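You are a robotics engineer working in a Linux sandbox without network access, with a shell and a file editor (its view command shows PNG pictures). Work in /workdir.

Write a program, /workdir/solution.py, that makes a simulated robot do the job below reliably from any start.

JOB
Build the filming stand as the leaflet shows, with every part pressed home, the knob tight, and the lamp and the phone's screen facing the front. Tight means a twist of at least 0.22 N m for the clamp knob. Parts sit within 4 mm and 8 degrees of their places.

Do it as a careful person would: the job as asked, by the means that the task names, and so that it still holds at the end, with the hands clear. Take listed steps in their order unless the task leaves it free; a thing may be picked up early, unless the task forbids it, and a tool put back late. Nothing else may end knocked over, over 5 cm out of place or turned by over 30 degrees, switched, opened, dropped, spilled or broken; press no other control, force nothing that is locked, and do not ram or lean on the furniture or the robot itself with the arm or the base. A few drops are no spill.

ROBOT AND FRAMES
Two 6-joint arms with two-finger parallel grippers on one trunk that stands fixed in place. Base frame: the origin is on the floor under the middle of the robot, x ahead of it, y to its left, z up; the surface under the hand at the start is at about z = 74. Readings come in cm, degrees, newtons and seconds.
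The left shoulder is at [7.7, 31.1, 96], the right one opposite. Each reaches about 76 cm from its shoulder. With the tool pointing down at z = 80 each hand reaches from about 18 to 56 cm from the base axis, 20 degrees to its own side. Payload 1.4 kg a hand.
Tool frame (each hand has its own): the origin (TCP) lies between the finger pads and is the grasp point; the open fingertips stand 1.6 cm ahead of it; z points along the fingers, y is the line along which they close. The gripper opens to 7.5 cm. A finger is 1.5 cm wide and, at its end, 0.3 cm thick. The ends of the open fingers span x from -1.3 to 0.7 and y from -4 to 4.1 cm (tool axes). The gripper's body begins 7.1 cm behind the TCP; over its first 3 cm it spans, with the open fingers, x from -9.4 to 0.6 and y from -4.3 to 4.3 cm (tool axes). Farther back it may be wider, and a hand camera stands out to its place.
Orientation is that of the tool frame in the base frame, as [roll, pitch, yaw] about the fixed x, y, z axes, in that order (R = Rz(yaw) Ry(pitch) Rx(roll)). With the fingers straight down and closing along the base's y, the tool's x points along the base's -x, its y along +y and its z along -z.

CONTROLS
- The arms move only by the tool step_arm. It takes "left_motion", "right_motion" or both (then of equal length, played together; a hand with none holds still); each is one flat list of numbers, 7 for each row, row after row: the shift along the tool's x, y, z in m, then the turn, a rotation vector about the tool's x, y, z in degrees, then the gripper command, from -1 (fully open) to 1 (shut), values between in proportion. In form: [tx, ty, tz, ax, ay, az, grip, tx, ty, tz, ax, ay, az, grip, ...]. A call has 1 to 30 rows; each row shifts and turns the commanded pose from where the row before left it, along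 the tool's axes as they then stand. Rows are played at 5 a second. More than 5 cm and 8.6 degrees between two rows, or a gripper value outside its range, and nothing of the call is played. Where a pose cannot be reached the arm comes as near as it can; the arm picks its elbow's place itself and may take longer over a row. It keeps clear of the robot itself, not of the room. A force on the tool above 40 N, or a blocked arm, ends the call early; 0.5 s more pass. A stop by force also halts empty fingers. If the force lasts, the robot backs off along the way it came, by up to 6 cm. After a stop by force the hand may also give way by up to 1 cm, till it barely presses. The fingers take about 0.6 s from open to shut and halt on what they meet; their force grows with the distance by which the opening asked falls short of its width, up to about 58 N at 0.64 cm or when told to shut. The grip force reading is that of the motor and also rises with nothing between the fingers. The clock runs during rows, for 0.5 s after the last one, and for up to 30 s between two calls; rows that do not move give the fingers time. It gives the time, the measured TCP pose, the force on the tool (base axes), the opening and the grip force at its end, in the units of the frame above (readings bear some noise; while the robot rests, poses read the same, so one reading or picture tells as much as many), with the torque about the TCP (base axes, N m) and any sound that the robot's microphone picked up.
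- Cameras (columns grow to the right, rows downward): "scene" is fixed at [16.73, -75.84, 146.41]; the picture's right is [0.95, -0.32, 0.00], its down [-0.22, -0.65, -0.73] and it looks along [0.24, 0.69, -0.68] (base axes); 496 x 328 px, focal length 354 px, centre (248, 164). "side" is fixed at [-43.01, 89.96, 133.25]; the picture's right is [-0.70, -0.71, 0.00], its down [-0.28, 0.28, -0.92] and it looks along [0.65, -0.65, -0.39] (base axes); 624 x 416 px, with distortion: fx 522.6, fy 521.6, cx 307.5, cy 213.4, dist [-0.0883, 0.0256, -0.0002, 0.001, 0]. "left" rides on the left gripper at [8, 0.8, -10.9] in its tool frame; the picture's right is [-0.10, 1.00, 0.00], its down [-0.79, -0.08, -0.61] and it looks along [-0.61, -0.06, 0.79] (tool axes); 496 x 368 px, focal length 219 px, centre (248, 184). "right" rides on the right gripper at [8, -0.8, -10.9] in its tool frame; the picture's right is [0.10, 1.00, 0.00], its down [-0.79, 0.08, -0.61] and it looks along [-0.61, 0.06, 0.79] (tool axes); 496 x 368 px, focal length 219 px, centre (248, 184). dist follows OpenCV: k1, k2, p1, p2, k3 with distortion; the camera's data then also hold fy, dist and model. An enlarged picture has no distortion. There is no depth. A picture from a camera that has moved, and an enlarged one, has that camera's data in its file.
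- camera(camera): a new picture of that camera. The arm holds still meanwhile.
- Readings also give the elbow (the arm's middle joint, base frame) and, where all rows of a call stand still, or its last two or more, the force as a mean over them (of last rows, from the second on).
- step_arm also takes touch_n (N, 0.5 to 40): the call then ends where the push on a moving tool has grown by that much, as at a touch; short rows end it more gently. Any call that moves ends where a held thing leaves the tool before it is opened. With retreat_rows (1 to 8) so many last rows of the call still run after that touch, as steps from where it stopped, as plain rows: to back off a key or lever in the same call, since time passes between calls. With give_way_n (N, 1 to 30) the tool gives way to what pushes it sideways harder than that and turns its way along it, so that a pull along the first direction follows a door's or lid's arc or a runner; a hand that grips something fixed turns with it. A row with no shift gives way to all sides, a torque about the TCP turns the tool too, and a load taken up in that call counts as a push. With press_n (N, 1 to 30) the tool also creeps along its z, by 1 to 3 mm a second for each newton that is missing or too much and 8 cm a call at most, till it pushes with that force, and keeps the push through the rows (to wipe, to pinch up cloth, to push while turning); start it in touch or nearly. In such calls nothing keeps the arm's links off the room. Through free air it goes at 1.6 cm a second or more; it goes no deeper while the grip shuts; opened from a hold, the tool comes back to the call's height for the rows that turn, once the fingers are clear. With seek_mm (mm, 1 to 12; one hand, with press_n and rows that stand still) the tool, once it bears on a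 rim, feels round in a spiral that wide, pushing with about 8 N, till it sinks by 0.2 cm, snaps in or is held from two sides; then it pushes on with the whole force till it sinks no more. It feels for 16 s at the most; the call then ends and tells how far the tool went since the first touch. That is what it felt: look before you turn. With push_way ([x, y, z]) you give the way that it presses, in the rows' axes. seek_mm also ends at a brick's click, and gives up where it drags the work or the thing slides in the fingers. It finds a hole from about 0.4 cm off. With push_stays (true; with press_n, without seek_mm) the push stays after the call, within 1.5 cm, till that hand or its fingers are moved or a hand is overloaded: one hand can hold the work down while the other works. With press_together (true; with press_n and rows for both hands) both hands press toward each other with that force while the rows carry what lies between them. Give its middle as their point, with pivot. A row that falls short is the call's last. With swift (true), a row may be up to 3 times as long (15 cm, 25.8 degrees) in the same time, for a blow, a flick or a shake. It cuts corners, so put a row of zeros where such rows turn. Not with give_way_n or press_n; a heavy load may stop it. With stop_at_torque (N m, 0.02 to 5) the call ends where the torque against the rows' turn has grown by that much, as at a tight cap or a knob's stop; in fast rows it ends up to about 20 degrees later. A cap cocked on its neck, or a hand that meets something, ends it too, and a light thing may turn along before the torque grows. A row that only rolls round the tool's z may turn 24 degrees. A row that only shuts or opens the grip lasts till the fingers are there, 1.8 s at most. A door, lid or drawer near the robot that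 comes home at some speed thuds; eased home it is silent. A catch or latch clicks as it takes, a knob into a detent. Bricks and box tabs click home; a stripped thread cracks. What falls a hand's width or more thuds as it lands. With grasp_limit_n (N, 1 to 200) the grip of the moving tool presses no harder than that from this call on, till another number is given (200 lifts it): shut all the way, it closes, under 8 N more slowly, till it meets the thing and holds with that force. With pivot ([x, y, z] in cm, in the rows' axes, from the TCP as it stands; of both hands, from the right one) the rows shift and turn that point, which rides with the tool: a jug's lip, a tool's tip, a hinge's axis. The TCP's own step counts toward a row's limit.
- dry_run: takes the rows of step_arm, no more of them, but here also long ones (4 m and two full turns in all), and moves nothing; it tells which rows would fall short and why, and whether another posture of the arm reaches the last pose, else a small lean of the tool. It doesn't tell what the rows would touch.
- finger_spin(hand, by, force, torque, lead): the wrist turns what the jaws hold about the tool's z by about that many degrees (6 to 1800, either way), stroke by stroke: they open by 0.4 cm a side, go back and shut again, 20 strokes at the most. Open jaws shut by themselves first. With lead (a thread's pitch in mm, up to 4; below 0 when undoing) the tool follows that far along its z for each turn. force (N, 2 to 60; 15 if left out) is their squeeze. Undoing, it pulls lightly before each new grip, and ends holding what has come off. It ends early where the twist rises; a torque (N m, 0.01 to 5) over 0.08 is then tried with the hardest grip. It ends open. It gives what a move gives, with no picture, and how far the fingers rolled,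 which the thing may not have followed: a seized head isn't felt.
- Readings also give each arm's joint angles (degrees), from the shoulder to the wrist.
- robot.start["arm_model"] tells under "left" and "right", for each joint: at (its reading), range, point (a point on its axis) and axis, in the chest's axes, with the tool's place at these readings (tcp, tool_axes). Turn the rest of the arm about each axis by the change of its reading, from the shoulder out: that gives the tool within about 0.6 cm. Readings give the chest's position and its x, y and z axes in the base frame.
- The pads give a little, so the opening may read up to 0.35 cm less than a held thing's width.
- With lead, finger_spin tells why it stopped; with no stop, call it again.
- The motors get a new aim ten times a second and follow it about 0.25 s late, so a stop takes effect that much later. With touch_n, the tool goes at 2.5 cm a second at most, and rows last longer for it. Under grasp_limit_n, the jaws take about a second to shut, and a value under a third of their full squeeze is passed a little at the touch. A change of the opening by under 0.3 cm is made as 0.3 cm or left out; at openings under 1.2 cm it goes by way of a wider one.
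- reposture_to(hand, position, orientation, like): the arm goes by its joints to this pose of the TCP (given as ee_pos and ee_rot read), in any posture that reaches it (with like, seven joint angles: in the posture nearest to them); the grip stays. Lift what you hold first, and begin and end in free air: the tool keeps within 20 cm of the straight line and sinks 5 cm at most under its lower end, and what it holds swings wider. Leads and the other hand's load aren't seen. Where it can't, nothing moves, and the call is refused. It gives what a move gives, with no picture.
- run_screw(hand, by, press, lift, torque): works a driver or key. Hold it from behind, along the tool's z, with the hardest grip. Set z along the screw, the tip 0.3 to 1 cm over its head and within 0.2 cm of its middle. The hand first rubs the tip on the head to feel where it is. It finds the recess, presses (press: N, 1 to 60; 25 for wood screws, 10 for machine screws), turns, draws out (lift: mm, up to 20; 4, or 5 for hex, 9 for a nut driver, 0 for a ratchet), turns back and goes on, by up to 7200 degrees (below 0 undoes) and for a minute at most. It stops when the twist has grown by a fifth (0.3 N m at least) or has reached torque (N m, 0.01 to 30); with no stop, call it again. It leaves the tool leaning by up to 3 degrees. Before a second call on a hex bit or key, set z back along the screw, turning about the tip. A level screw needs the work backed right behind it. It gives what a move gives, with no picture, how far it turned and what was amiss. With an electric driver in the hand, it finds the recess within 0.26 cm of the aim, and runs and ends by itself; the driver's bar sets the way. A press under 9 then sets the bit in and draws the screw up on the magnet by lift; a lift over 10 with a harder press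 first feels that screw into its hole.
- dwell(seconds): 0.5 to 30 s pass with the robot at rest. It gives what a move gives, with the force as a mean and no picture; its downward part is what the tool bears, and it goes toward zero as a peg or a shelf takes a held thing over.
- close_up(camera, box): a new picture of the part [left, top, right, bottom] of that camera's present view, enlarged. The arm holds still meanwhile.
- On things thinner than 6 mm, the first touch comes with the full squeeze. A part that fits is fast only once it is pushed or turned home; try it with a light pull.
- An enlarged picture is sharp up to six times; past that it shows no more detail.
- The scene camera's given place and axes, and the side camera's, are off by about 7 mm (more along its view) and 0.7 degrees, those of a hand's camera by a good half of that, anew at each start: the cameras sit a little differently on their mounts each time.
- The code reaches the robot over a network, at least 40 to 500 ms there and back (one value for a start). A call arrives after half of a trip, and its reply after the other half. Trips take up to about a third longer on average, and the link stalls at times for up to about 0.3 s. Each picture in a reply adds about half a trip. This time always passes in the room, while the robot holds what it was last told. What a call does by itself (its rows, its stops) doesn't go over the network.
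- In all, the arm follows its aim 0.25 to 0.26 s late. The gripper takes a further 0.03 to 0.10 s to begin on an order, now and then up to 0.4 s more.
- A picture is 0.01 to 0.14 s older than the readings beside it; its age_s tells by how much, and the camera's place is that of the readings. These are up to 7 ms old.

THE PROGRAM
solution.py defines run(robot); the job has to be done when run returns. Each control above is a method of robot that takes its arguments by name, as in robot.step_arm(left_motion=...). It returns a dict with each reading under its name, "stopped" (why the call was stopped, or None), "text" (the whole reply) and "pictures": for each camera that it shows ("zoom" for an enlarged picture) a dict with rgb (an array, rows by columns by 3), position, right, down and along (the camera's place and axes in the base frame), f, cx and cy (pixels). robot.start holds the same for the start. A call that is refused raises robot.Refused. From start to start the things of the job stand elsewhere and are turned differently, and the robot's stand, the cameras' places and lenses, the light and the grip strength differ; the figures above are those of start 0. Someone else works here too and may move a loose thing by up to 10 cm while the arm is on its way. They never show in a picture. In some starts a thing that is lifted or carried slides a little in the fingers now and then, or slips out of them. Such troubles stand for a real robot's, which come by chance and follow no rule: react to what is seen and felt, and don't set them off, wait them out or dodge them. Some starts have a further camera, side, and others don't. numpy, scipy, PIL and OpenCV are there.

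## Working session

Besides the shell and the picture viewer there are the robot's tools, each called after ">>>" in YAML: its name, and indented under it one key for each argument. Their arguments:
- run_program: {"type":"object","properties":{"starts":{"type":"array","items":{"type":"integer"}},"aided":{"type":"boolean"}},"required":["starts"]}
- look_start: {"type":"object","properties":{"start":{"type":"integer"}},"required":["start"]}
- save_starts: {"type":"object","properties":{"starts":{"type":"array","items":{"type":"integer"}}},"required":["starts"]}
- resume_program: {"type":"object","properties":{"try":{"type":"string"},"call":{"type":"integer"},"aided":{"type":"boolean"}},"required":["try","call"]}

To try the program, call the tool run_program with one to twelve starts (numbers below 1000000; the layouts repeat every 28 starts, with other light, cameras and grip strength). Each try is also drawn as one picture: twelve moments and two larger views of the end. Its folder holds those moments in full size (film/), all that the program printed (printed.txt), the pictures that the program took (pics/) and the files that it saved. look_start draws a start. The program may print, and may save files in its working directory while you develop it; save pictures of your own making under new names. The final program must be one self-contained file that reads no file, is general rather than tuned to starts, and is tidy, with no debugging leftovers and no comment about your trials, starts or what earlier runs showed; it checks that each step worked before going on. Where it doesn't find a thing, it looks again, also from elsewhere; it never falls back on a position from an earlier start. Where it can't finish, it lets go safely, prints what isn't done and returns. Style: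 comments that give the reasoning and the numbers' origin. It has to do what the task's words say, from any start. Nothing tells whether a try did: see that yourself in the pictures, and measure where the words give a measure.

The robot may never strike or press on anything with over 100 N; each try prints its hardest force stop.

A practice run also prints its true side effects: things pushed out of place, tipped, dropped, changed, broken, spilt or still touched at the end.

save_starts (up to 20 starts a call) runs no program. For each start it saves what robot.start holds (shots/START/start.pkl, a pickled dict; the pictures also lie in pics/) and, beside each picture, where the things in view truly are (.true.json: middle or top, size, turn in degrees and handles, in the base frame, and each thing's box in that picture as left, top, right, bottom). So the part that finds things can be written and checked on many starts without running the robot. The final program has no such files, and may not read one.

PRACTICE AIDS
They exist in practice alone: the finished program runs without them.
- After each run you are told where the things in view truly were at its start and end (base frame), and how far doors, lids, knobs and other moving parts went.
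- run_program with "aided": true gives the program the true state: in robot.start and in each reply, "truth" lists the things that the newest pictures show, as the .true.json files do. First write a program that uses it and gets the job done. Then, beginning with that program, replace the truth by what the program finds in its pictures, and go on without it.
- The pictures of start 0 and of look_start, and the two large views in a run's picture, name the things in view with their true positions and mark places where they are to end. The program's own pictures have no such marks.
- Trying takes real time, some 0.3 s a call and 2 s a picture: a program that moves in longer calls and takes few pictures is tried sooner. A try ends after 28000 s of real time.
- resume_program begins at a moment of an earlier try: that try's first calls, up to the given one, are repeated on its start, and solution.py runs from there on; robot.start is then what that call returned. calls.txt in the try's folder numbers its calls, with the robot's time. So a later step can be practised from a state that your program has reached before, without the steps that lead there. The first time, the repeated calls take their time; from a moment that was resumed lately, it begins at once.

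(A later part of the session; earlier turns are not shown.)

>>> run_program:
  starts: [56,59,62,41,42,43,45,47,49,50,52,54]
  aided: true

```text
start 56: the program ran to its end; ended at 65 s after 31 calls; force stops 0; side effects: none; picture: runs/041_start56/film.png
truly, at the start (base frame, cm): stand base middle [41.2, 4.0, 76.3], turned -88.0 degrees; spacer sleeve middle [30.7, 17.4, 75.5], turned 132.0 degrees; short stand arm middle [42.8, 33.6, 75.6], turned 75.0 degrees; spacer sleeve middle [57.9, 17.8, 75.5], turned -154.0 degrees; long stand arm middle [45.7, 17.7, 75.6], turned -178.0 degrees; spacer sleeve middle [31.3, 44.3, 75.5], turned -21.0 degrees; medium stand arm middle [55.6, 11.2, 75.6], turned -93.0 degrees; phone middle [47.9, -11.8, 78.6], turned -178.0 degrees; shutter remote middle [30.1, -5.9, 75.4], turned 109.0 degrees; square column middle [58.4, -4.4, 75.9], turned -95.0 degrees; clamp knob middle [30.8, -14.8, 75.6], turned 2.0 degrees; microphone middle [52.9, 4.8, 75.7], turned -126.0 degrees; foam windscreen middle [35.0, -34.1, 76.1], turned -1.0 degrees; video lamp middle [49.8, -44.1, 75.1], turned -35.0 degrees; phone cradle middle [48.1, -15.5, 77.1], turned 2.0 degrees; phone block middle [48.0, -13.8, 75.7], turned -88.0 degrees
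truly, at the end (base frame, cm): stand base middle [41.2, 4.0, 76.3], turned -88.0 degrees; spacer sleeve middle [30.7, 17.4, 75.5], turned 132.0 degrees; short stand arm middle [42.8, 33.6, 75.6], turned 75.0 degrees; spacer sleeve middle [57.9, 17.8, 75.5], turned -154.0 degrees; long stand arm middle [45.7, 17.7, 75.6], turned -178.0 degrees; spacer sleeve middle [31.3, 44.3, 75.5], turned -21.0 degrees; medium stand arm middle [55.6, 11.2, 75.6], turned -93.0 degrees; phone middle [47.9, -11.8, 78.6], turned -178.0 degrees; shutter remote middle [30.1, -5.9, 75.4], turned 109.0 degrees; square column middle [58.4, -4.4, 75.9], turned -95.0 degrees; clamp knob middle [30.8, -14.8, 75.6], turned 2.0 degrees; microphone middle [52.9, 4.8, 75.7], turned -126.0 degrees; foam windscreen middle [35.0, -34.1, 76.1], turned -1.0 degrees; video lamp middle [49.8, -44.1, 75.1], turned -35.0 degrees; phone cradle middle [48.1, -15.5, 77.1], turned 2.0 degrees; parts block middle [47.6, -28.8, 75.7], turned -88.0 degrees

start 59: the program ran to its end; ended at 45 s after 23 calls; force stops 0; side effects: none; picture: runs/041_start59/film.png
truly, at the start (base frame, cm): stand base middle [51.7, 9.6, 76.3], turned 90.0 degrees; spacer sleeve middle [41.6, 5.8, 75.5], turned 179.0 degrees; short stand arm middle [43.1, 30.6, 75.6], turned -162.0 degrees; spacer sleeve middle [49.9, 43.8, 75.5], turned 21.0 degrees; long stand arm middle [67.6, 16.5, 75.6], turned -98.0 degrees; spacer sleeve middle [64.6, 36.9, 75.5], turned -65.0 degrees; medium stand arm middle [35.9, 17.3, 75.6], turned -90.0 degrees; phone middle [56.7, -12.7, 78.6], turned -180.0 degrees; shutter remote middle [38.4, 0.3, 75.4], turned -172.0 degrees; square column middle [54.6, -5.4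, 75.9], turned 167.0 degrees; clamp knob middle [38.4, -10.9, 75.6], turned -83.0 degrees; microphone middle [63.2, -5.1, 75.7], turned -32.0 degrees; foam windscreen middle [42.7, -17.7, 76.1], turned -153.0 degrees; video lamp middle [55.2, -39.9, 75.5], turned -3.0 degrees; phone cradle middle [30.6, -16.1, 74.9], turned 85.0 degrees; work board middle [50.5, 3.3, 74.3], turned -90.0 degrees
truly, at the end (base frame, cm): stand base middle [51.7, 9.6, 76.3], turned 90.0 degrees; spacer sleeve middle [41.6, 5.8, 75.5], turned 179.0 degrees; short stand arm middle [43.1, 30.6, 75.6], turned -162.0 degrees; spacer sleeve middle [49.9, 43.8, 75.5], turned 21.0 degrees; long stand arm middle [67.6, 16.5, 75.6], turned -98.0 degrees; spacer sleeve middle [64.6, 36.9, 75.5], turned -65.0 degrees; medium stand arm middle [35.9, 17.3, 75.6], turned -90.0 degrees; phone middle [56.7, -12.7, 78.6], turned -180.0 degrees; shutter remote middle [38.4, 0.3, 75.4], turned -172.0 degrees; square column middle [54.6, -5.4, 75.9], turned 167.0 degrees; clamp knob middle [38.4, -10.9, 75.6], turned -83.0 degrees; microphone middle [63.2, -5.1, 75.7], turned -32.0 degrees; foam windscreen middle [42.7, -17.7, 76.1], turned -153.0 degrees; video lamp middle [55.2, -39.9, 75.5], turned -3.0 degrees; phone cradle middle [30.6, -16.1, 74.9], turned 85.0 degrees; parts block middle [55.8, -29.7, 75.7], turned -90.0 degrees
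Leaving out a view: no place to look from.
Leaving out a view: no place to look from.
Leaving out a view: no place to look from.
Leaving out a view: no place to look from.

start 62: the program ran to its end; ended at 39 s after 23 calls; force stops 0; side effects: none; picture: runs/041_start62/film.png
truly, at the start (base frame, cm): stand base middle [57.1, 3.6, 76.3], turned -13.0 degrees; spacer sleeve middle [52.2, 21.5, 75.5], turned 87.0 degrees; short stand arm middle [62.6, 22.3, 75.6], turned 5.0 degrees; spacer sleeve middle [34.6, 42.6, 75.5], turned -110.0 degrees; long stand arm middle [49.7, 37.0, 75.6], turned -36.0 degrees; spacer sleeve middle [50.8, 47.7, 75.5], turned 152.0 degrees; medium stand arm middle [38.2, 3.5, 75.6], turned -164.0 degrees; phone middle [56.6, -8.7, 78.6], turned -179.0 degrees; shutter remote middle [34.7, -37.0, 74.8], turned -105.0 degrees; square column middle [44.4, -16.7, 75.9], turned 2.0 degrees; clamp knob middle [43.1, -9.7, 75.6], turned -164.0 degrees; microphone middle [38.3, -21.9, 75.7], turned -58.0 degrees; foam windscreen middle [36.1, -26.3, 76.1], turned 78.0 degrees; video lamp middle [60.3, -34.8, 75.6], turned -21.0 degrees; phone cradle middle [56.6, -12.5, 77.1], turned 1.0 degrees; work board middle [50.4, 7.3, 74.3], turned -89.0 degrees
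truly, at the end (base frame, cm): stand base middle [57.1, 3.6, 76.3], turned -13.0 degrees; spacer sleeve middle [52.2, 21.5, 75.5], turned 87.0 degrees; short stand arm middle [62.6, 22.3, 75.6], turned 5.0 degrees; spacer sleeve middle [34.6, 42.6, 75.5], turned -110.0 degrees; long stand arm middle [49.7, 37.0, 75.6], turned -36.0 degrees; spacer sleeve middle [50.8, 47.7, 75.5], turned 152.0 degrees; medium stand arm middle [38.2, 3.5, 75.6], turned -164.0 degrees; phone middle [56.6, -8.7, 78.6], turned -179.0 degrees; shutter remote middle [34.7, -37.0, 74.8], turned -105.0 degrees; square column middle [44.4, -16.7, 75.9], turned 2.0 degrees; clamp knob middle [43.1, -9.7, 75.6], turned -164.0 degrees; microphone middle [38.3, -21.9, 75.7], turned -58.0 degrees; foam windscreen middle [36.1, -26.3, 76.1], turned 78.0 degrees; video lamp middle [60.3, -34.8, 75.6], turned -21.0 degrees; phone cradle middle [56.6, -12.5, 77.1], turned 1.0 degrees; parts block middle [55.8, -25.7, 75.7], turned -89.0 degrees
Leaving out a view: no place to look from.
Leaving out a view: no place to look from.
Leaving out a view: no place to look from.
Leaving out a view: no place to look from.

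start 41: the program ran to its end; ended at 67 s after 31 calls; force stops 0; side effects: none; picture: runs/041_start41/film.png
truly, at the start (base frame, cm): stand base middle [40.8, -1.8, 76.3], turned -89.0 degrees; spacer sleeve middle [59.4, 16.9, 75.2], turned 91.0 degrees; short stand arm middle [52.7, 10.9, 75.6], turned -93.0 degrees; spacer sleeve middle [58.9, 11.5, 75.3], turned 22.0 degrees; long stand arm middle [36.8, 39.0, 75.6], turned -83.0 degrees; spacer sleeve middle [28.9, 36.6, 75.5], turned -149.0 degrees; medium stand arm middle [47.9, 28.6, 75.6], turned -32.0 degrees; phone middle [46.9, -17.7, 78.6], turned -179.0 degrees; shutter remote middle [26.7, -35.5, 75.4], turned 128.0 degrees; square column middle [53.8, -8.4, 75.9], turned 52.0 degrees; clamp knob middle [33.6, -18.4, 75.6], turned -76.0 degrees; microphone middle [52.3, -2.5, 75.7], turned -176.0 degrees; foam windscreen middle [35.8, -45.4, 75.7], turned -131.0 degrees; video lamp middle [51.0, -44.0, 75.6], turned -86.0 degrees; phone cradle middle [27.8, -5.6, 75.5], turned -59.0 degrees; phone block middle [46.9, -19.7, 75.7], turned -89.0 degrees
truly, at the end (base frame, cm): stand base middle [40.8, -1.8, 76.3], turned -89.0 degrees; spacer sleeve middle [59.4, 16.9, 75.2], turned 91.0 degrees; short stand arm middle [52.7, 10.9, 75.6], turned -93.0 degrees; spacer sleeve middle [58.9, 11.5, 75.3], turned 22.0 degrees; long stand arm middle [36.8, 39.0, 75.6], turned -83.0 degrees; spacer sleeve middle [28.9, 36.6, 75.5], turned -149.0 degrees; medium stand arm middle [47.9, 28.6, 75.6], turned -32.0 degrees; phone middle [46.9, -17.7, 78.6], turned -179.0 degrees; shutter remote middle [26.7, -35.5, 75.4], turned 128.0 degrees; square column middle [53.8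, -8.4, 75.9], turned 52.0 degrees; clamp knob middle [33.6, -18.4, 75.6], turned -76.0 degrees; microphone middle [52.3, -2.5, 75.7], turned -176.0 degrees; foam windscreen middle [35.8, -45.4, 75.7], turned -131.0 degrees; video lamp middle [51.0, -44.0, 75.6], turned -86.0 degrees; phone cradle middle [27.8, -5.6, 75.5], turned -59.0 degrees; parts block middle [46.1, -34.7, 75.7], turned -89.0 degrees

start 42: the program ran to its end; ended at 57 s after 31 calls; force stops 0; side effects: none; picture: runs/041_start42/film.png
truly, at the start (base frame, cm): stand base middle [45.3, -2.7, 76.3], turned -90.0 degrees; spacer sleeve middle [58.5, 30.9, 75.5], turned -112.0 degrees; short stand arm middle [31.3, 3.9, 75.6], turned 13.0 degrees; spacer sleeve middle [30.8, 33.6, 75.5], turned -128.0 degrees; long stand arm middle [46.0, 37.9, 75.6], turned 118.0 degrees; spacer sleeve middle [51.0, 11.5, 75.5], turned -143.0 degrees; medium stand arm middle [34.8, 21.9, 75.6], turned -28.0 degrees; phone middle [51.3, -18.7, 78.6], turned -180.0 degrees; shutter remote middle [63.0, -47.8, 74.8], turned 11.0 degrees; square column middle [63.0, -12.1, 75.9], turned 15.0 degrees; clamp knob middle [36.3, -19.5, 75.6], turned -34.0 degrees; microphone middle [55.9, -3.5, 75.7], turned 45.0 degrees; foam windscreen middle [29.1, -9.9, 76.1], turned -41.0 degrees; video lamp middle [50.4, -46.9, 75.4], turned 114.0 degrees; phone cradle middle [51.3, -22.5, 77.1], turned 0.0 degrees; parts block middle [50.3, -35.7, 75.7], turned -90.0 degrees
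truly, at the end (base frame, cm): stand base middle [45.3, -2.7, 76.3], turned -90.0 degrees; spacer sleeve middle [58.5, 30.9, 75.5], turned -112.0 degrees; short stand arm middle [31.3, 3.9, 75.6], turned 13.0 degrees; spacer sleeve middle [30.8, 33.6, 75.5], turned -128.0 degrees; long stand arm middle [46.0, 37.9, 75.6], turned 118.0 degrees; spacer sleeve middle [51.0, 11.5, 75.5], turned -143.0 degrees; medium stand arm middle [34.8, 21.9, 75.6], turned -28.0 degrees; phone middle [51.3, -18.7, 78.6], turned -180.0 degrees; shutter remote middle [63.0, -47.8, 74.8], turned 11.0 degrees; square column middle [63.0, -12.1, 75.9], turned 15.0 degrees; clamp knob middle [36.3, -19.5, 75.6], turned -34.0 degrees; microphone middle [55.9, -3.5, 75.7], turned 45.0 degrees; foam windscreen middle [29.1, -9.9, 76.1], turned -41.0 degrees; video lamp middle [50.4, -46.9, 75.4], turned 114.0 degrees; phone cradle middle [51.3, -22.5, 77.1], turned 0.0 degrees; parts block middle [50.3, -35.7, 75.7], turned -90.0 degrees

start 43: the program ran to its end; ended at 47 s after 27 calls; force stops 0; side effects: none; picture: runs/041_start43/film.png
truly, at the start (base frame, cm): stand base middle [47.3, 4.3, 76.3], turned 1.0 degrees; spacer sleeve middle [34.9, 15.9, 75.5], turned -92.0 degrees; short stand arm middle [55.8, 33.4, 75.6], turned -38.0 degrees; spacer sleeve middle [29.1, 31.2, 75.5], turned 126.0 degrees; long stand arm middle [45.1, 37.2, 75.6], turned -80.0 degrees; spacer sleeve middle [42.0, 20.6, 75.5], turned 22.0 degrees; medium stand arm middle [33.2, 43.7, 75.5], turned 85.0 degrees; phone middle [52.0, -15.0, 78.6], turned 180.0 degrees; shutter remote middle [36.8, -36.2, 75.4], turned -153.0 degrees; square column middle [65.7, -23.6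, 75.5], turned 14.0 degrees; clamp knob middle [35.0, -16.0, 75.6], turned 0.0 degrees; microphone middle [30.9, 1.3, 75.7], turned -6.0 degrees; foam windscreen middle [29.4, -6.4, 76.1], turned 169.0 degrees; video lamp middle [51.0, -35.0, 78.7], turned -90.0 degrees; phone cradle middle [40.8, -7.5, 75.5], turned 19.0 degrees; parts block middle [51.0, -32.0, 75.7], turned -90.0 degrees
truly, at the end (base frame, cm): stand base middle [47.3, 4.3, 76.3], turned 1.0 degrees; spacer sleeve middle [34.9, 15.9, 75.5], turned -92.0 degrees; short stand arm middle [55.8, 33.4, 75.6], turned -38.0 degrees; spacer sleeve middle [29.1, 31.2, 75.5], turned 126.0 degrees; long stand arm middle [45.1, 37.2, 75.6], turned -80.0 degrees; spacer sleeve middle [42.0, 20.6, 75.5], turned 22.0 degrees; medium stand arm middle [33.2, 43.7, 75.5], turned 85.0 degrees; phone middle [52.0, -15.0, 78.6], turned 180.0 degrees; shutter remote middle [36.8, -36.2, 75.4], turned -153.0 degrees; square column middle [65.7, -23.6, 75.5], turned 14.0 degrees; clamp knob middle [35.0, -16.0, 75.6], turned 0.0 degrees; microphone middle [30.9, 1.3, 75.7], turned -6.0 degrees; foam windscreen middle [29.4, -6.4, 76.1], turned 169.0 degrees; video lamp middle [51.0, -35.0, 78.7], turned -90.0 degrees; phone cradle middle [40.8, -7.5, 75.5], turned 19.0 degrees; parts block middle [51.0, -32.0, 75.7], turned -90.0 degrees
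Leaving out a view: no place to look from.
Leaving out a view: no place to look from.

start 45: the program ran to its end; ended at 65 s after 30 calls; force stops 0; side effects: none; picture: runs/041_start45/film.png
truly, at the start (base frame, cm): stand base middle [53.2, 11.4, 76.3], turned 126.0 degrees; spacer sleeve middle [46.0, 49.2, 75.5], turned -77.0 degrees; short stand arm middle [54.9, 42.8, 75.6], turned 91.0 degrees; spacer sleeve middle [37.3, 29.6, 75.5], turned 38.0 degrees; long stand arm middle [65.5, 40.5, 75.6], turned 160.0 degrees; spacer sleeve middle [38.3, 43.8, 75.5], turned -41.0 degrees; medium stand arm middle [48.3, 32.8, 75.6], turned -13.0 degrees; phone middle [55.6, -8.3, 78.6], turned 179.0 degrees; shutter remote middle [34.4, 0.9, 75.4], turned -115.0 degrees; square column middle [32.8, -27.9, 75.9], turned 89.0 degrees; clamp knob middle [39.5, -6.7, 75.6], turned -90.0 degrees; microphone middle [67.0, -30.1, 75.5], turned -47.0 degrees; foam windscreen middle [71.5, -6.8, 75.5], turned -123.0 degrees; video lamp middle [54.2, -37.6, 75.3], turned 155.0 degrees; phone cradle middle [55.5, -12.1, 77.1], turned -1.0 degrees; work board middle [49.7, 7.7, 74.3], turned -91.0 degrees
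truly, at the end (base frame, cm): stand base middle [53.2, 11.4, 76.3], turned 126.0 degrees; spacer sleeve middle [46.0, 49.2, 75.5], turned -77.0 degrees; short stand arm middle [54.9, 42.8, 75.6], turned 91.0 degrees; spacer sleeve middle [37.3, 29.6, 75.5], turned 38.0 degrees; long stand arm middle [65.5, 40.5, 75.6], turned 160.0 degrees; spacer sleeve middle [38.3, 43.8, 75.5], turned -41.0 degrees; medium stand arm middle [48.3, 32.8, 75.6], turned -13.0 degrees; phone middle [55.6, -8.3, 78.6], turned 179.0 degrees; shutter remote middle [34.4, 0.9, 75.4], turned -115.0 degrees; square column middle [32.8, -27.9, 75.9], turned 89.0 degrees; clamp knob middle [39.5, -6.7, 75.6], turned -90.0 degrees; microphone middle [67.0, -30.1, 75.5], turned -47.0 degrees; foam windscreen middle [71.5, -6.8, 75.5], turned -123.0 degrees; video lamp middle [54.2, -37.6, 75.3], turned 155.0 degrees; phone cradle middle [55.5, -12.1, 77.1], turned -1.0 degrees; parts block middle [54.4, -25.3, 75.7], turned -91.0 degrees
Leaving out a view: no place to look from.

start 47: the program ran to its end; ended at 56 s after 30 calls; force stops 0; side effects: none; picture: runs/041_start47/film.png
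truly, at the start (base frame, cm): stand base middle [28.6, -8.3, 76.3], turned -177.0 degrees; spacer sleeve middle [38.7, 7.7, 75.5], turned 104.0 degrees; short stand arm middle [25.3, 5.7, 75.6], turned 64.0 degrees; spacer sleeve middle [24.1, 14.5, 75.5], turned -88.0 degrees; long stand arm middle [43.4, 30.3, 75.6], turned -164.0 degrees; spacer sleeve middle [28.2, 27.9, 75.5], turned 39.0 degrees; medium stand arm middle [32.9, 18.6, 75.6], turned 168.0 degrees; phone middle [41.3, -21.5, 78.6], turned -180.0 degrees; shutter remote middle [21.4, -37.0, 75.4], turned -62.0 degrees; square column middle [36.1, -30.6, 75.9], turned 174.0 degrees; clamp knob middle [24.8, -20.9, 75.6], turned -156.0 degrees; microphone middle [46.7, -13.9, 75.7], turned 47.0 degrees; foam windscreen middle [21.3, -29.6, 76.1], turned 69.0 degrees; video lamp middle [43.0, -52.0, 75.1], turned -157.0 degrees; phone cradle middle [52.7, -32.6, 75.5], turned -87.0 degrees; phone block middle [41.3, -23.5, 75.7], turned -90.0 degrees
truly, at the end (base frame, cm): stand base middle [28.6, -8.3, 76.3], turned -177.0 degrees; spacer sleeve middle [38.7, 7.7, 75.5], turned 104.0 degrees; short stand arm middle [25.3, 5.7, 75.6], turned 64.0 degrees; spacer sleeve middle [24.1, 14.5, 75.5], turned -88.0 degrees; long stand arm middle [43.4, 30.3, 75.6], turned -164.0 degrees; spacer sleeve middle [28.2, 27.9, 75.5], turned 39.0 degrees; medium stand arm middle [32.9, 18.6, 75.6], turned 168.0 degrees; phone middle [41.3, -21.5, 78.6], turned -180.0 degrees; shutter remote middle [21.4, -37.0, 75.4], turned -62.0 degrees; square column middle [36.1, -30.6, 75.9], turned 174.0 degrees; clamp knob middle [24.8, -20.9, 75.6], turned -156.0 degrees; microphone middle [46.7, -13.9, 75.7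], turned 47.0 degrees; foam windscreen middle [21.3, -29.6, 76.1], turned 69.0 degrees; video lamp middle [43.0, -52.0, 75.1], turned -157.0 degrees; phone cradle middle [52.7, -32.6, 75.5], turned -87.0 degrees; parts block middle [40.4, -38.5, 75.7], turned -90.0 degrees

start 49: the program ran to its end; ended at 54 s after 25 calls; force stops 0; side effects: none; picture: runs/041_start49/film.png
truly, at the start (base frame, cm): stand base middle [52.8, 3.8, 76.3], turned 74.0 degrees; spacer sleeve middle [45.0, 24.1, 75.5], turned -36.0 degrees; short stand arm middle [66.3, 9.3, 75.6], turned 88.0 degrees; spacer sleeve middle [38.8, 5.4, 75.5], turned 88.0 degrees; long stand arm middle [52.4, 39.1, 75.6], turned 76.0 degrees; spacer sleeve middle [61.9, 37.4, 75.5], turned 134.0 degrees; medium stand arm middle [33.5, 26.6, 75.6], turned 163.0 degrees; phone middle [57.5, -12.2, 78.6], turned -178.0 degrees; shutter remote middle [35.5, -22.5, 75.4], turned -142.0 degrees; square column middle [68.4, 0.6, 75.8], turned 19.0 degrees; clamp knob middle [40.6, -13.8, 75.6], turned 2.0 degrees; microphone middle [65.6, -37.5, 75.6], turned -161.0 degrees; foam windscreen middle [43.4, -43.5, 75.5], turned -82.0 degrees; video lamp middle [58.2, -40.2, 75.4], turned 115.0 degrees; phone cradle middle [56.5, -21.1, 75.5], turned 176.0 degrees; work board middle [50.9, 3.6, 74.3], turned -88.0 degrees
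truly, at the end (base frame, cm): stand base middle [52.8, 3.8, 76.3], turned 74.0 degrees; spacer sleeve middle [45.0, 24.1, 75.5], turned -36.0 degrees; short stand arm middle [66.3, 9.3, 75.6], turned 88.0 degrees; spacer sleeve middle [38.8, 5.4, 75.5], turned 88.0 degrees; long stand arm middle [52.4, 39.1, 75.6], turned 76.0 degrees; spacer sleeve middle [61.9, 37.4, 75.5], turned 134.0 degrees; medium stand arm middle [33.5, 26.6, 75.6], turned 163.0 degrees; phone middle [57.5, -12.2, 78.6], turned -178.0 degrees; shutter remote middle [35.5, -22.5, 75.4], turned -142.0 degrees; square column middle [68.4, 0.6, 75.8], turned 19.0 degrees; clamp knob middle [40.6, -13.8, 75.6], turned 2.0 degrees; microphone middle [65.6, -37.5, 75.6], turned -161.0 degrees; foam windscreen middle [43.4, -43.5, 75.5], turned -82.0 degrees; video lamp middle [58.2, -40.2, 75.4], turned 115.0 degrees; phone cradle middle [56.5, -21.1, 75.5], turned 176.0 degrees; parts block middle [57.2, -29.2, 75.7], turned -88.0 degrees
Leaving out a view: no place to look from.
Leaving out a view: no place to look from.
Leaving out a view: no place to look from.

start 50: the program ran to its end; ended at 72 s after 31 calls; force stops 0; side effects: none; picture: runs/041_start50/film.png
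truly, at the start (base frame, cm): stand base middle [46.0, -15.7, 76.3], turned -168.0 degrees; spacer sleeve middle [38.4, 6.1, 75.5], turned 7.0 degrees; short stand arm middle [61.7, 8.3, 75.6], turned 111.0 degrees; spacer sleeve middle [30.4, 26.2, 75.5], turned 4.0 degrees; long stand arm middle [49.1, 26.2, 75.6], turned 6.0 degrees; spacer sleeve middle [36.5, 29.2, 75.5], turned 159.0 degrees; medium stand arm middle [45.3, 14.5, 75.6], turned 70.0 degrees; phone middle [51.0, -27.6, 78.6], turned -180.0 degrees; shutter remote middle [26.9, -33.6, 75.2], turned -174.0 degrees; square column middle [61.6, -19.6, 75.6], turned -131.0 degrees; clamp knob middle [34.0, -28.7, 75.6], turned 0.0 degrees; microphone middle [57.5, -51.4, 75.7], turned 10.0 degrees; foam windscreen middle [27.6, -25.4, 76.1], turned -56.0 degrees; video lamp middle [50.0, -57.9, 75.1], turned 149.0 degrees; phone cradle middle [51.0, -31.4, 77.1], turned 0.0 degrees; work board middle [44.9, -11.7, 74.3], turned -90.0 degrees
truly, at the end (base frame, cm): stand base middle [46.0, -15.7, 76.3], turned -168.0 degrees; spacer sleeve middle [38.4, 6.1, 75.5], turned 7.0 degrees; short stand arm middle [61.7, 8.3, 75.6], turned 111.0 degrees; spacer sleeve middle [30.4, 26.2, 75.5], turned 4.0 degrees; long stand arm middle [49.1, 26.2, 75.6], turned 6.0 degrees; spacer sleeve middle [36.5, 29.2, 75.5], turned 159.0 degrees; medium stand arm middle [45.3, 14.5, 75.6], turned 70.0 degrees; phone middle [51.0, -27.6, 78.6], turned -180.0 degrees; shutter remote middle [26.9, -33.6, 75.2], turned -174.0 degrees; square column middle [61.6, -19.6, 75.6], turned -131.0 degrees; clamp knob middle [34.0, -28.7, 75.6], turned 0.0 degrees; microphone middle [57.5, -51.4, 75.7], turned 10.0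 degrees; foam windscreen middle [27.6, -25.4, 76.1], turned -56.0 degrees; video lamp middle [50.0, -57.9, 75.1], turned 149.0 degrees; phone cradle middle [51.0, -31.4, 77.1], turned 0.0 degrees; parts block middle [50.1, -44.6, 75.7], turned -90.0 degrees
Leaving out a view: no place to look from.

start 52: the program ran to its end; ended at 62 s after 32 calls; force stops 0; side effects: none; picture: runs/041_start52/film.png
truly, at the start (base frame, cm): stand base middle [46.2, -3.3, 76.3], turned -90.0 degrees; spacer sleeve middle [37.4, 35.9, 75.5], turned 41.0 degrees; short stand arm middle [62.5, 28.1, 75.6], turned 10.0 degrees; spacer sleeve middle [31.8, 5.9, 75.5], turned 20.0 degrees; long stand arm middle [52.5, 15.8, 75.6], turned 126.0 degrees; spacer sleeve middle [35.8, 21.7, 75.5], turned -126.0 degrees; medium stand arm middle [45.2, 33.3, 75.6], turned 17.0 degrees; phone middle [52.3, -19.3, 78.6], turned -180.0 degrees; shutter remote middle [35.3, -35.4, 75.4], turned -82.0 degrees; square column middle [32.5, -30.0, 75.9], turned 176.0 degrees; clamp knob middle [35.3, -20.4, 75.6], turned 0.0 degrees; microphone middle [34.8, -42.7, 75.7], turned -124.0 degrees; foam windscreen middle [61.7, -12.8, 76.1], turned 166.0 degrees; video lamp middle [49.5, -47.3, 75.4], turned -110.0 degrees; phone cradle middle [57.1, -27.6, 75.5], turned 173.0 degrees; work board middle [46.2, -3.3, 74.3], turned -90.0 degrees
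truly, at the end (base frame, cm): stand base middle [46.2, -3.3, 76.3], turned -90.0 degrees; spacer sleeve middle [37.4, 35.9, 75.5], turned 41.0 degrees; short stand arm middle [62.5, 28.1, 75.6], turned 10.0 degrees; spacer sleeve middle [31.8, 5.9, 75.5], turned 20.0 degrees; long stand arm middle [52.5, 15.8, 75.6], turned 126.0 degrees; spacer sleeve middle [35.8, 21.7, 75.5], turned -126.0 degrees; medium stand arm middle [45.2, 33.3, 75.6], turned 17.0 degrees; phone middle [52.3, -19.3, 78.6], turned -180.0 degrees; shutter remote middle [35.3, -35.4, 75.4], turned -82.0 degrees; square column middle [32.5, -30.0, 75.9], turned 176.0 degrees; clamp knob middle [35.3, -20.4, 75.6], turned 0.0 degrees; microphone middle [34.8, -42.7, 75.7], turned -124.0 degrees; foam windscreen middle [61.7, -12.8, 76.1], turned 166.0 degrees; video lamp middle [49.5, -47.3, 75.4], turned -110.0 degrees; phone cradle middle [57.1, -27.6, 75.5], turned 173.0 degrees; parts block middle [51.3, -36.3, 75.7], turned -90.0 degrees

start 54: the program ran to its end; ended at 58 s after 30 calls; force stops 0; side effects: none; picture: runs/041_start54/film.png
truly, at the start (base frame, cm): stand base middle [52.5, -1.1, 76.3], turned -178.0 degrees; spacer sleeve middle [44.6, 35.8, 75.5], turned 146.0 degrees; short stand arm middle [64.4, 13.3, 75.6], turned -27.0 degrees; spacer sleeve middle [33.5, 29.5, 75.5], turned 81.0 degrees; long stand arm middle [41.2, 21.7, 75.6], turned -159.0 degrees; spacer sleeve middle [38.3, 38.2, 75.5], turned 55.0 degrees; medium stand arm middle [67.2, 28.1, 75.6], turned 140.0 degrees; phone middle [55.8, -14.4, 78.6], turned 179.0 degrees; shutter remote middle [36.0, -7.3, 75.4], turned -166.0 degrees; square column middle [50.1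, -39.5, 75.9], turned -174.0 degrees; clamp knob middle [38.8, -14.9, 75.6], turned -1.0 degrees; microphone middle [37.5, -37.1, 75.7], turned -38.0 degrees; foam windscreen middle [33.3, 3.8, 76.1], turned -70.0 degrees; video lamp middle [54.5, -22.6, 76.5], turned 179.0 degrees; phone cradle middle [55.7, -18.1, 77.1], turned -1.0 degrees; work board middle [50.2, 1.8, 74.3], turned -91.0 degrees
truly, at the end (base frame, cm): stand base middle [52.5, -1.1, 76.3], turned -178.0 degrees; spacer sleeve middle [44.6, 35.8, 75.5], turned 146.0 degrees; short stand arm middle [64.4, 13.3, 75.6], turned -27.0 degrees; spacer sleeve middle [33.5, 29.5, 75.5], turned 81.0 degrees; long stand arm middle [41.2, 21.7, 75.6], turned -159.0 degrees; spacer sleeve middle [38.3, 38.2, 75.5], turned 55.0 degrees; medium stand arm middle [67.2, 28.1, 75.6], turned 140.0 degrees; phone middle [55.8, -14.4, 78.6], turned 179.0 degrees; shutter remote middle [36.0, -7.3, 75.4], turned -166.0 degrees; square column middle [50.1, -39.5, 75.9], turned -174.0 degrees; clamp knob middle [38.8, -14.9, 75.6], turned -1.0 degrees; microphone middle [37.5, -37.1, 75.7], turned -38.0 degrees; foam windscreen middle [33.3, 3.8, 76.1], turned -70.0 degrees; video lamp middle [54.5, -22.6, 76.5], turned 179.0 degrees; phone cradle middle [55.7, -18.1, 77.1], turned -1.0 degrees; parts block middle [54.4, -31.3, 75.7], turned -91.0 degrees
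```

```bash
cd /workdir && ls && wc -l src/*.py dev/*.py
```

```text
dev
l2
lg
pics
py
resume.txt
runs
s2
shots
sj
solution.py
src
start0
v
   261 src/a_geom.py
   196 src/b_vision.py
    88 src/c_kinematics.py
   174 src/d_parts.py
   112 src/e_belief.py
   185 src/f_arm.py
   260 src/g_bench.py
   443 src/h_plan.py
   376 src/i_search.py
   130 src/j_scout.py
   339 src/k_job.py
    59 dev/aid.py
    15 dev/crop.py
    30 dev/cstat.py
    18 dev/dbg.py
    46 dev/dimfit.py
     9 dev/e1.py
     7 dev/ed.py
    71 dev/exp.py
    33 dev/fd2.py
    31 dev/fitdims.py
    31 dev/gt.py
    74 dev/harness.py
    86 dev/k0.py
    10 dev/load.py
    35 dev/mklay.py
    12 dev/mont.py
    33 dev/offline.py
    30 dev/parts0.py
    12 dev/s1.py
    27 dev/s2.py
    43 dev/simjob.py
    23 dev/sites.py
    24 dev/sites2.py
    17 dev/sites3.py
    26 dev/sites4.py
     8 dev/t5.py
    13 dev/t6.py
    20 dev/t7.py
    11 dev/t8.py
    16 dev/t9.py
    14 dev/tl.py
    20 dev/trunk.py
     5 dev/tv.py
  3473 total
```

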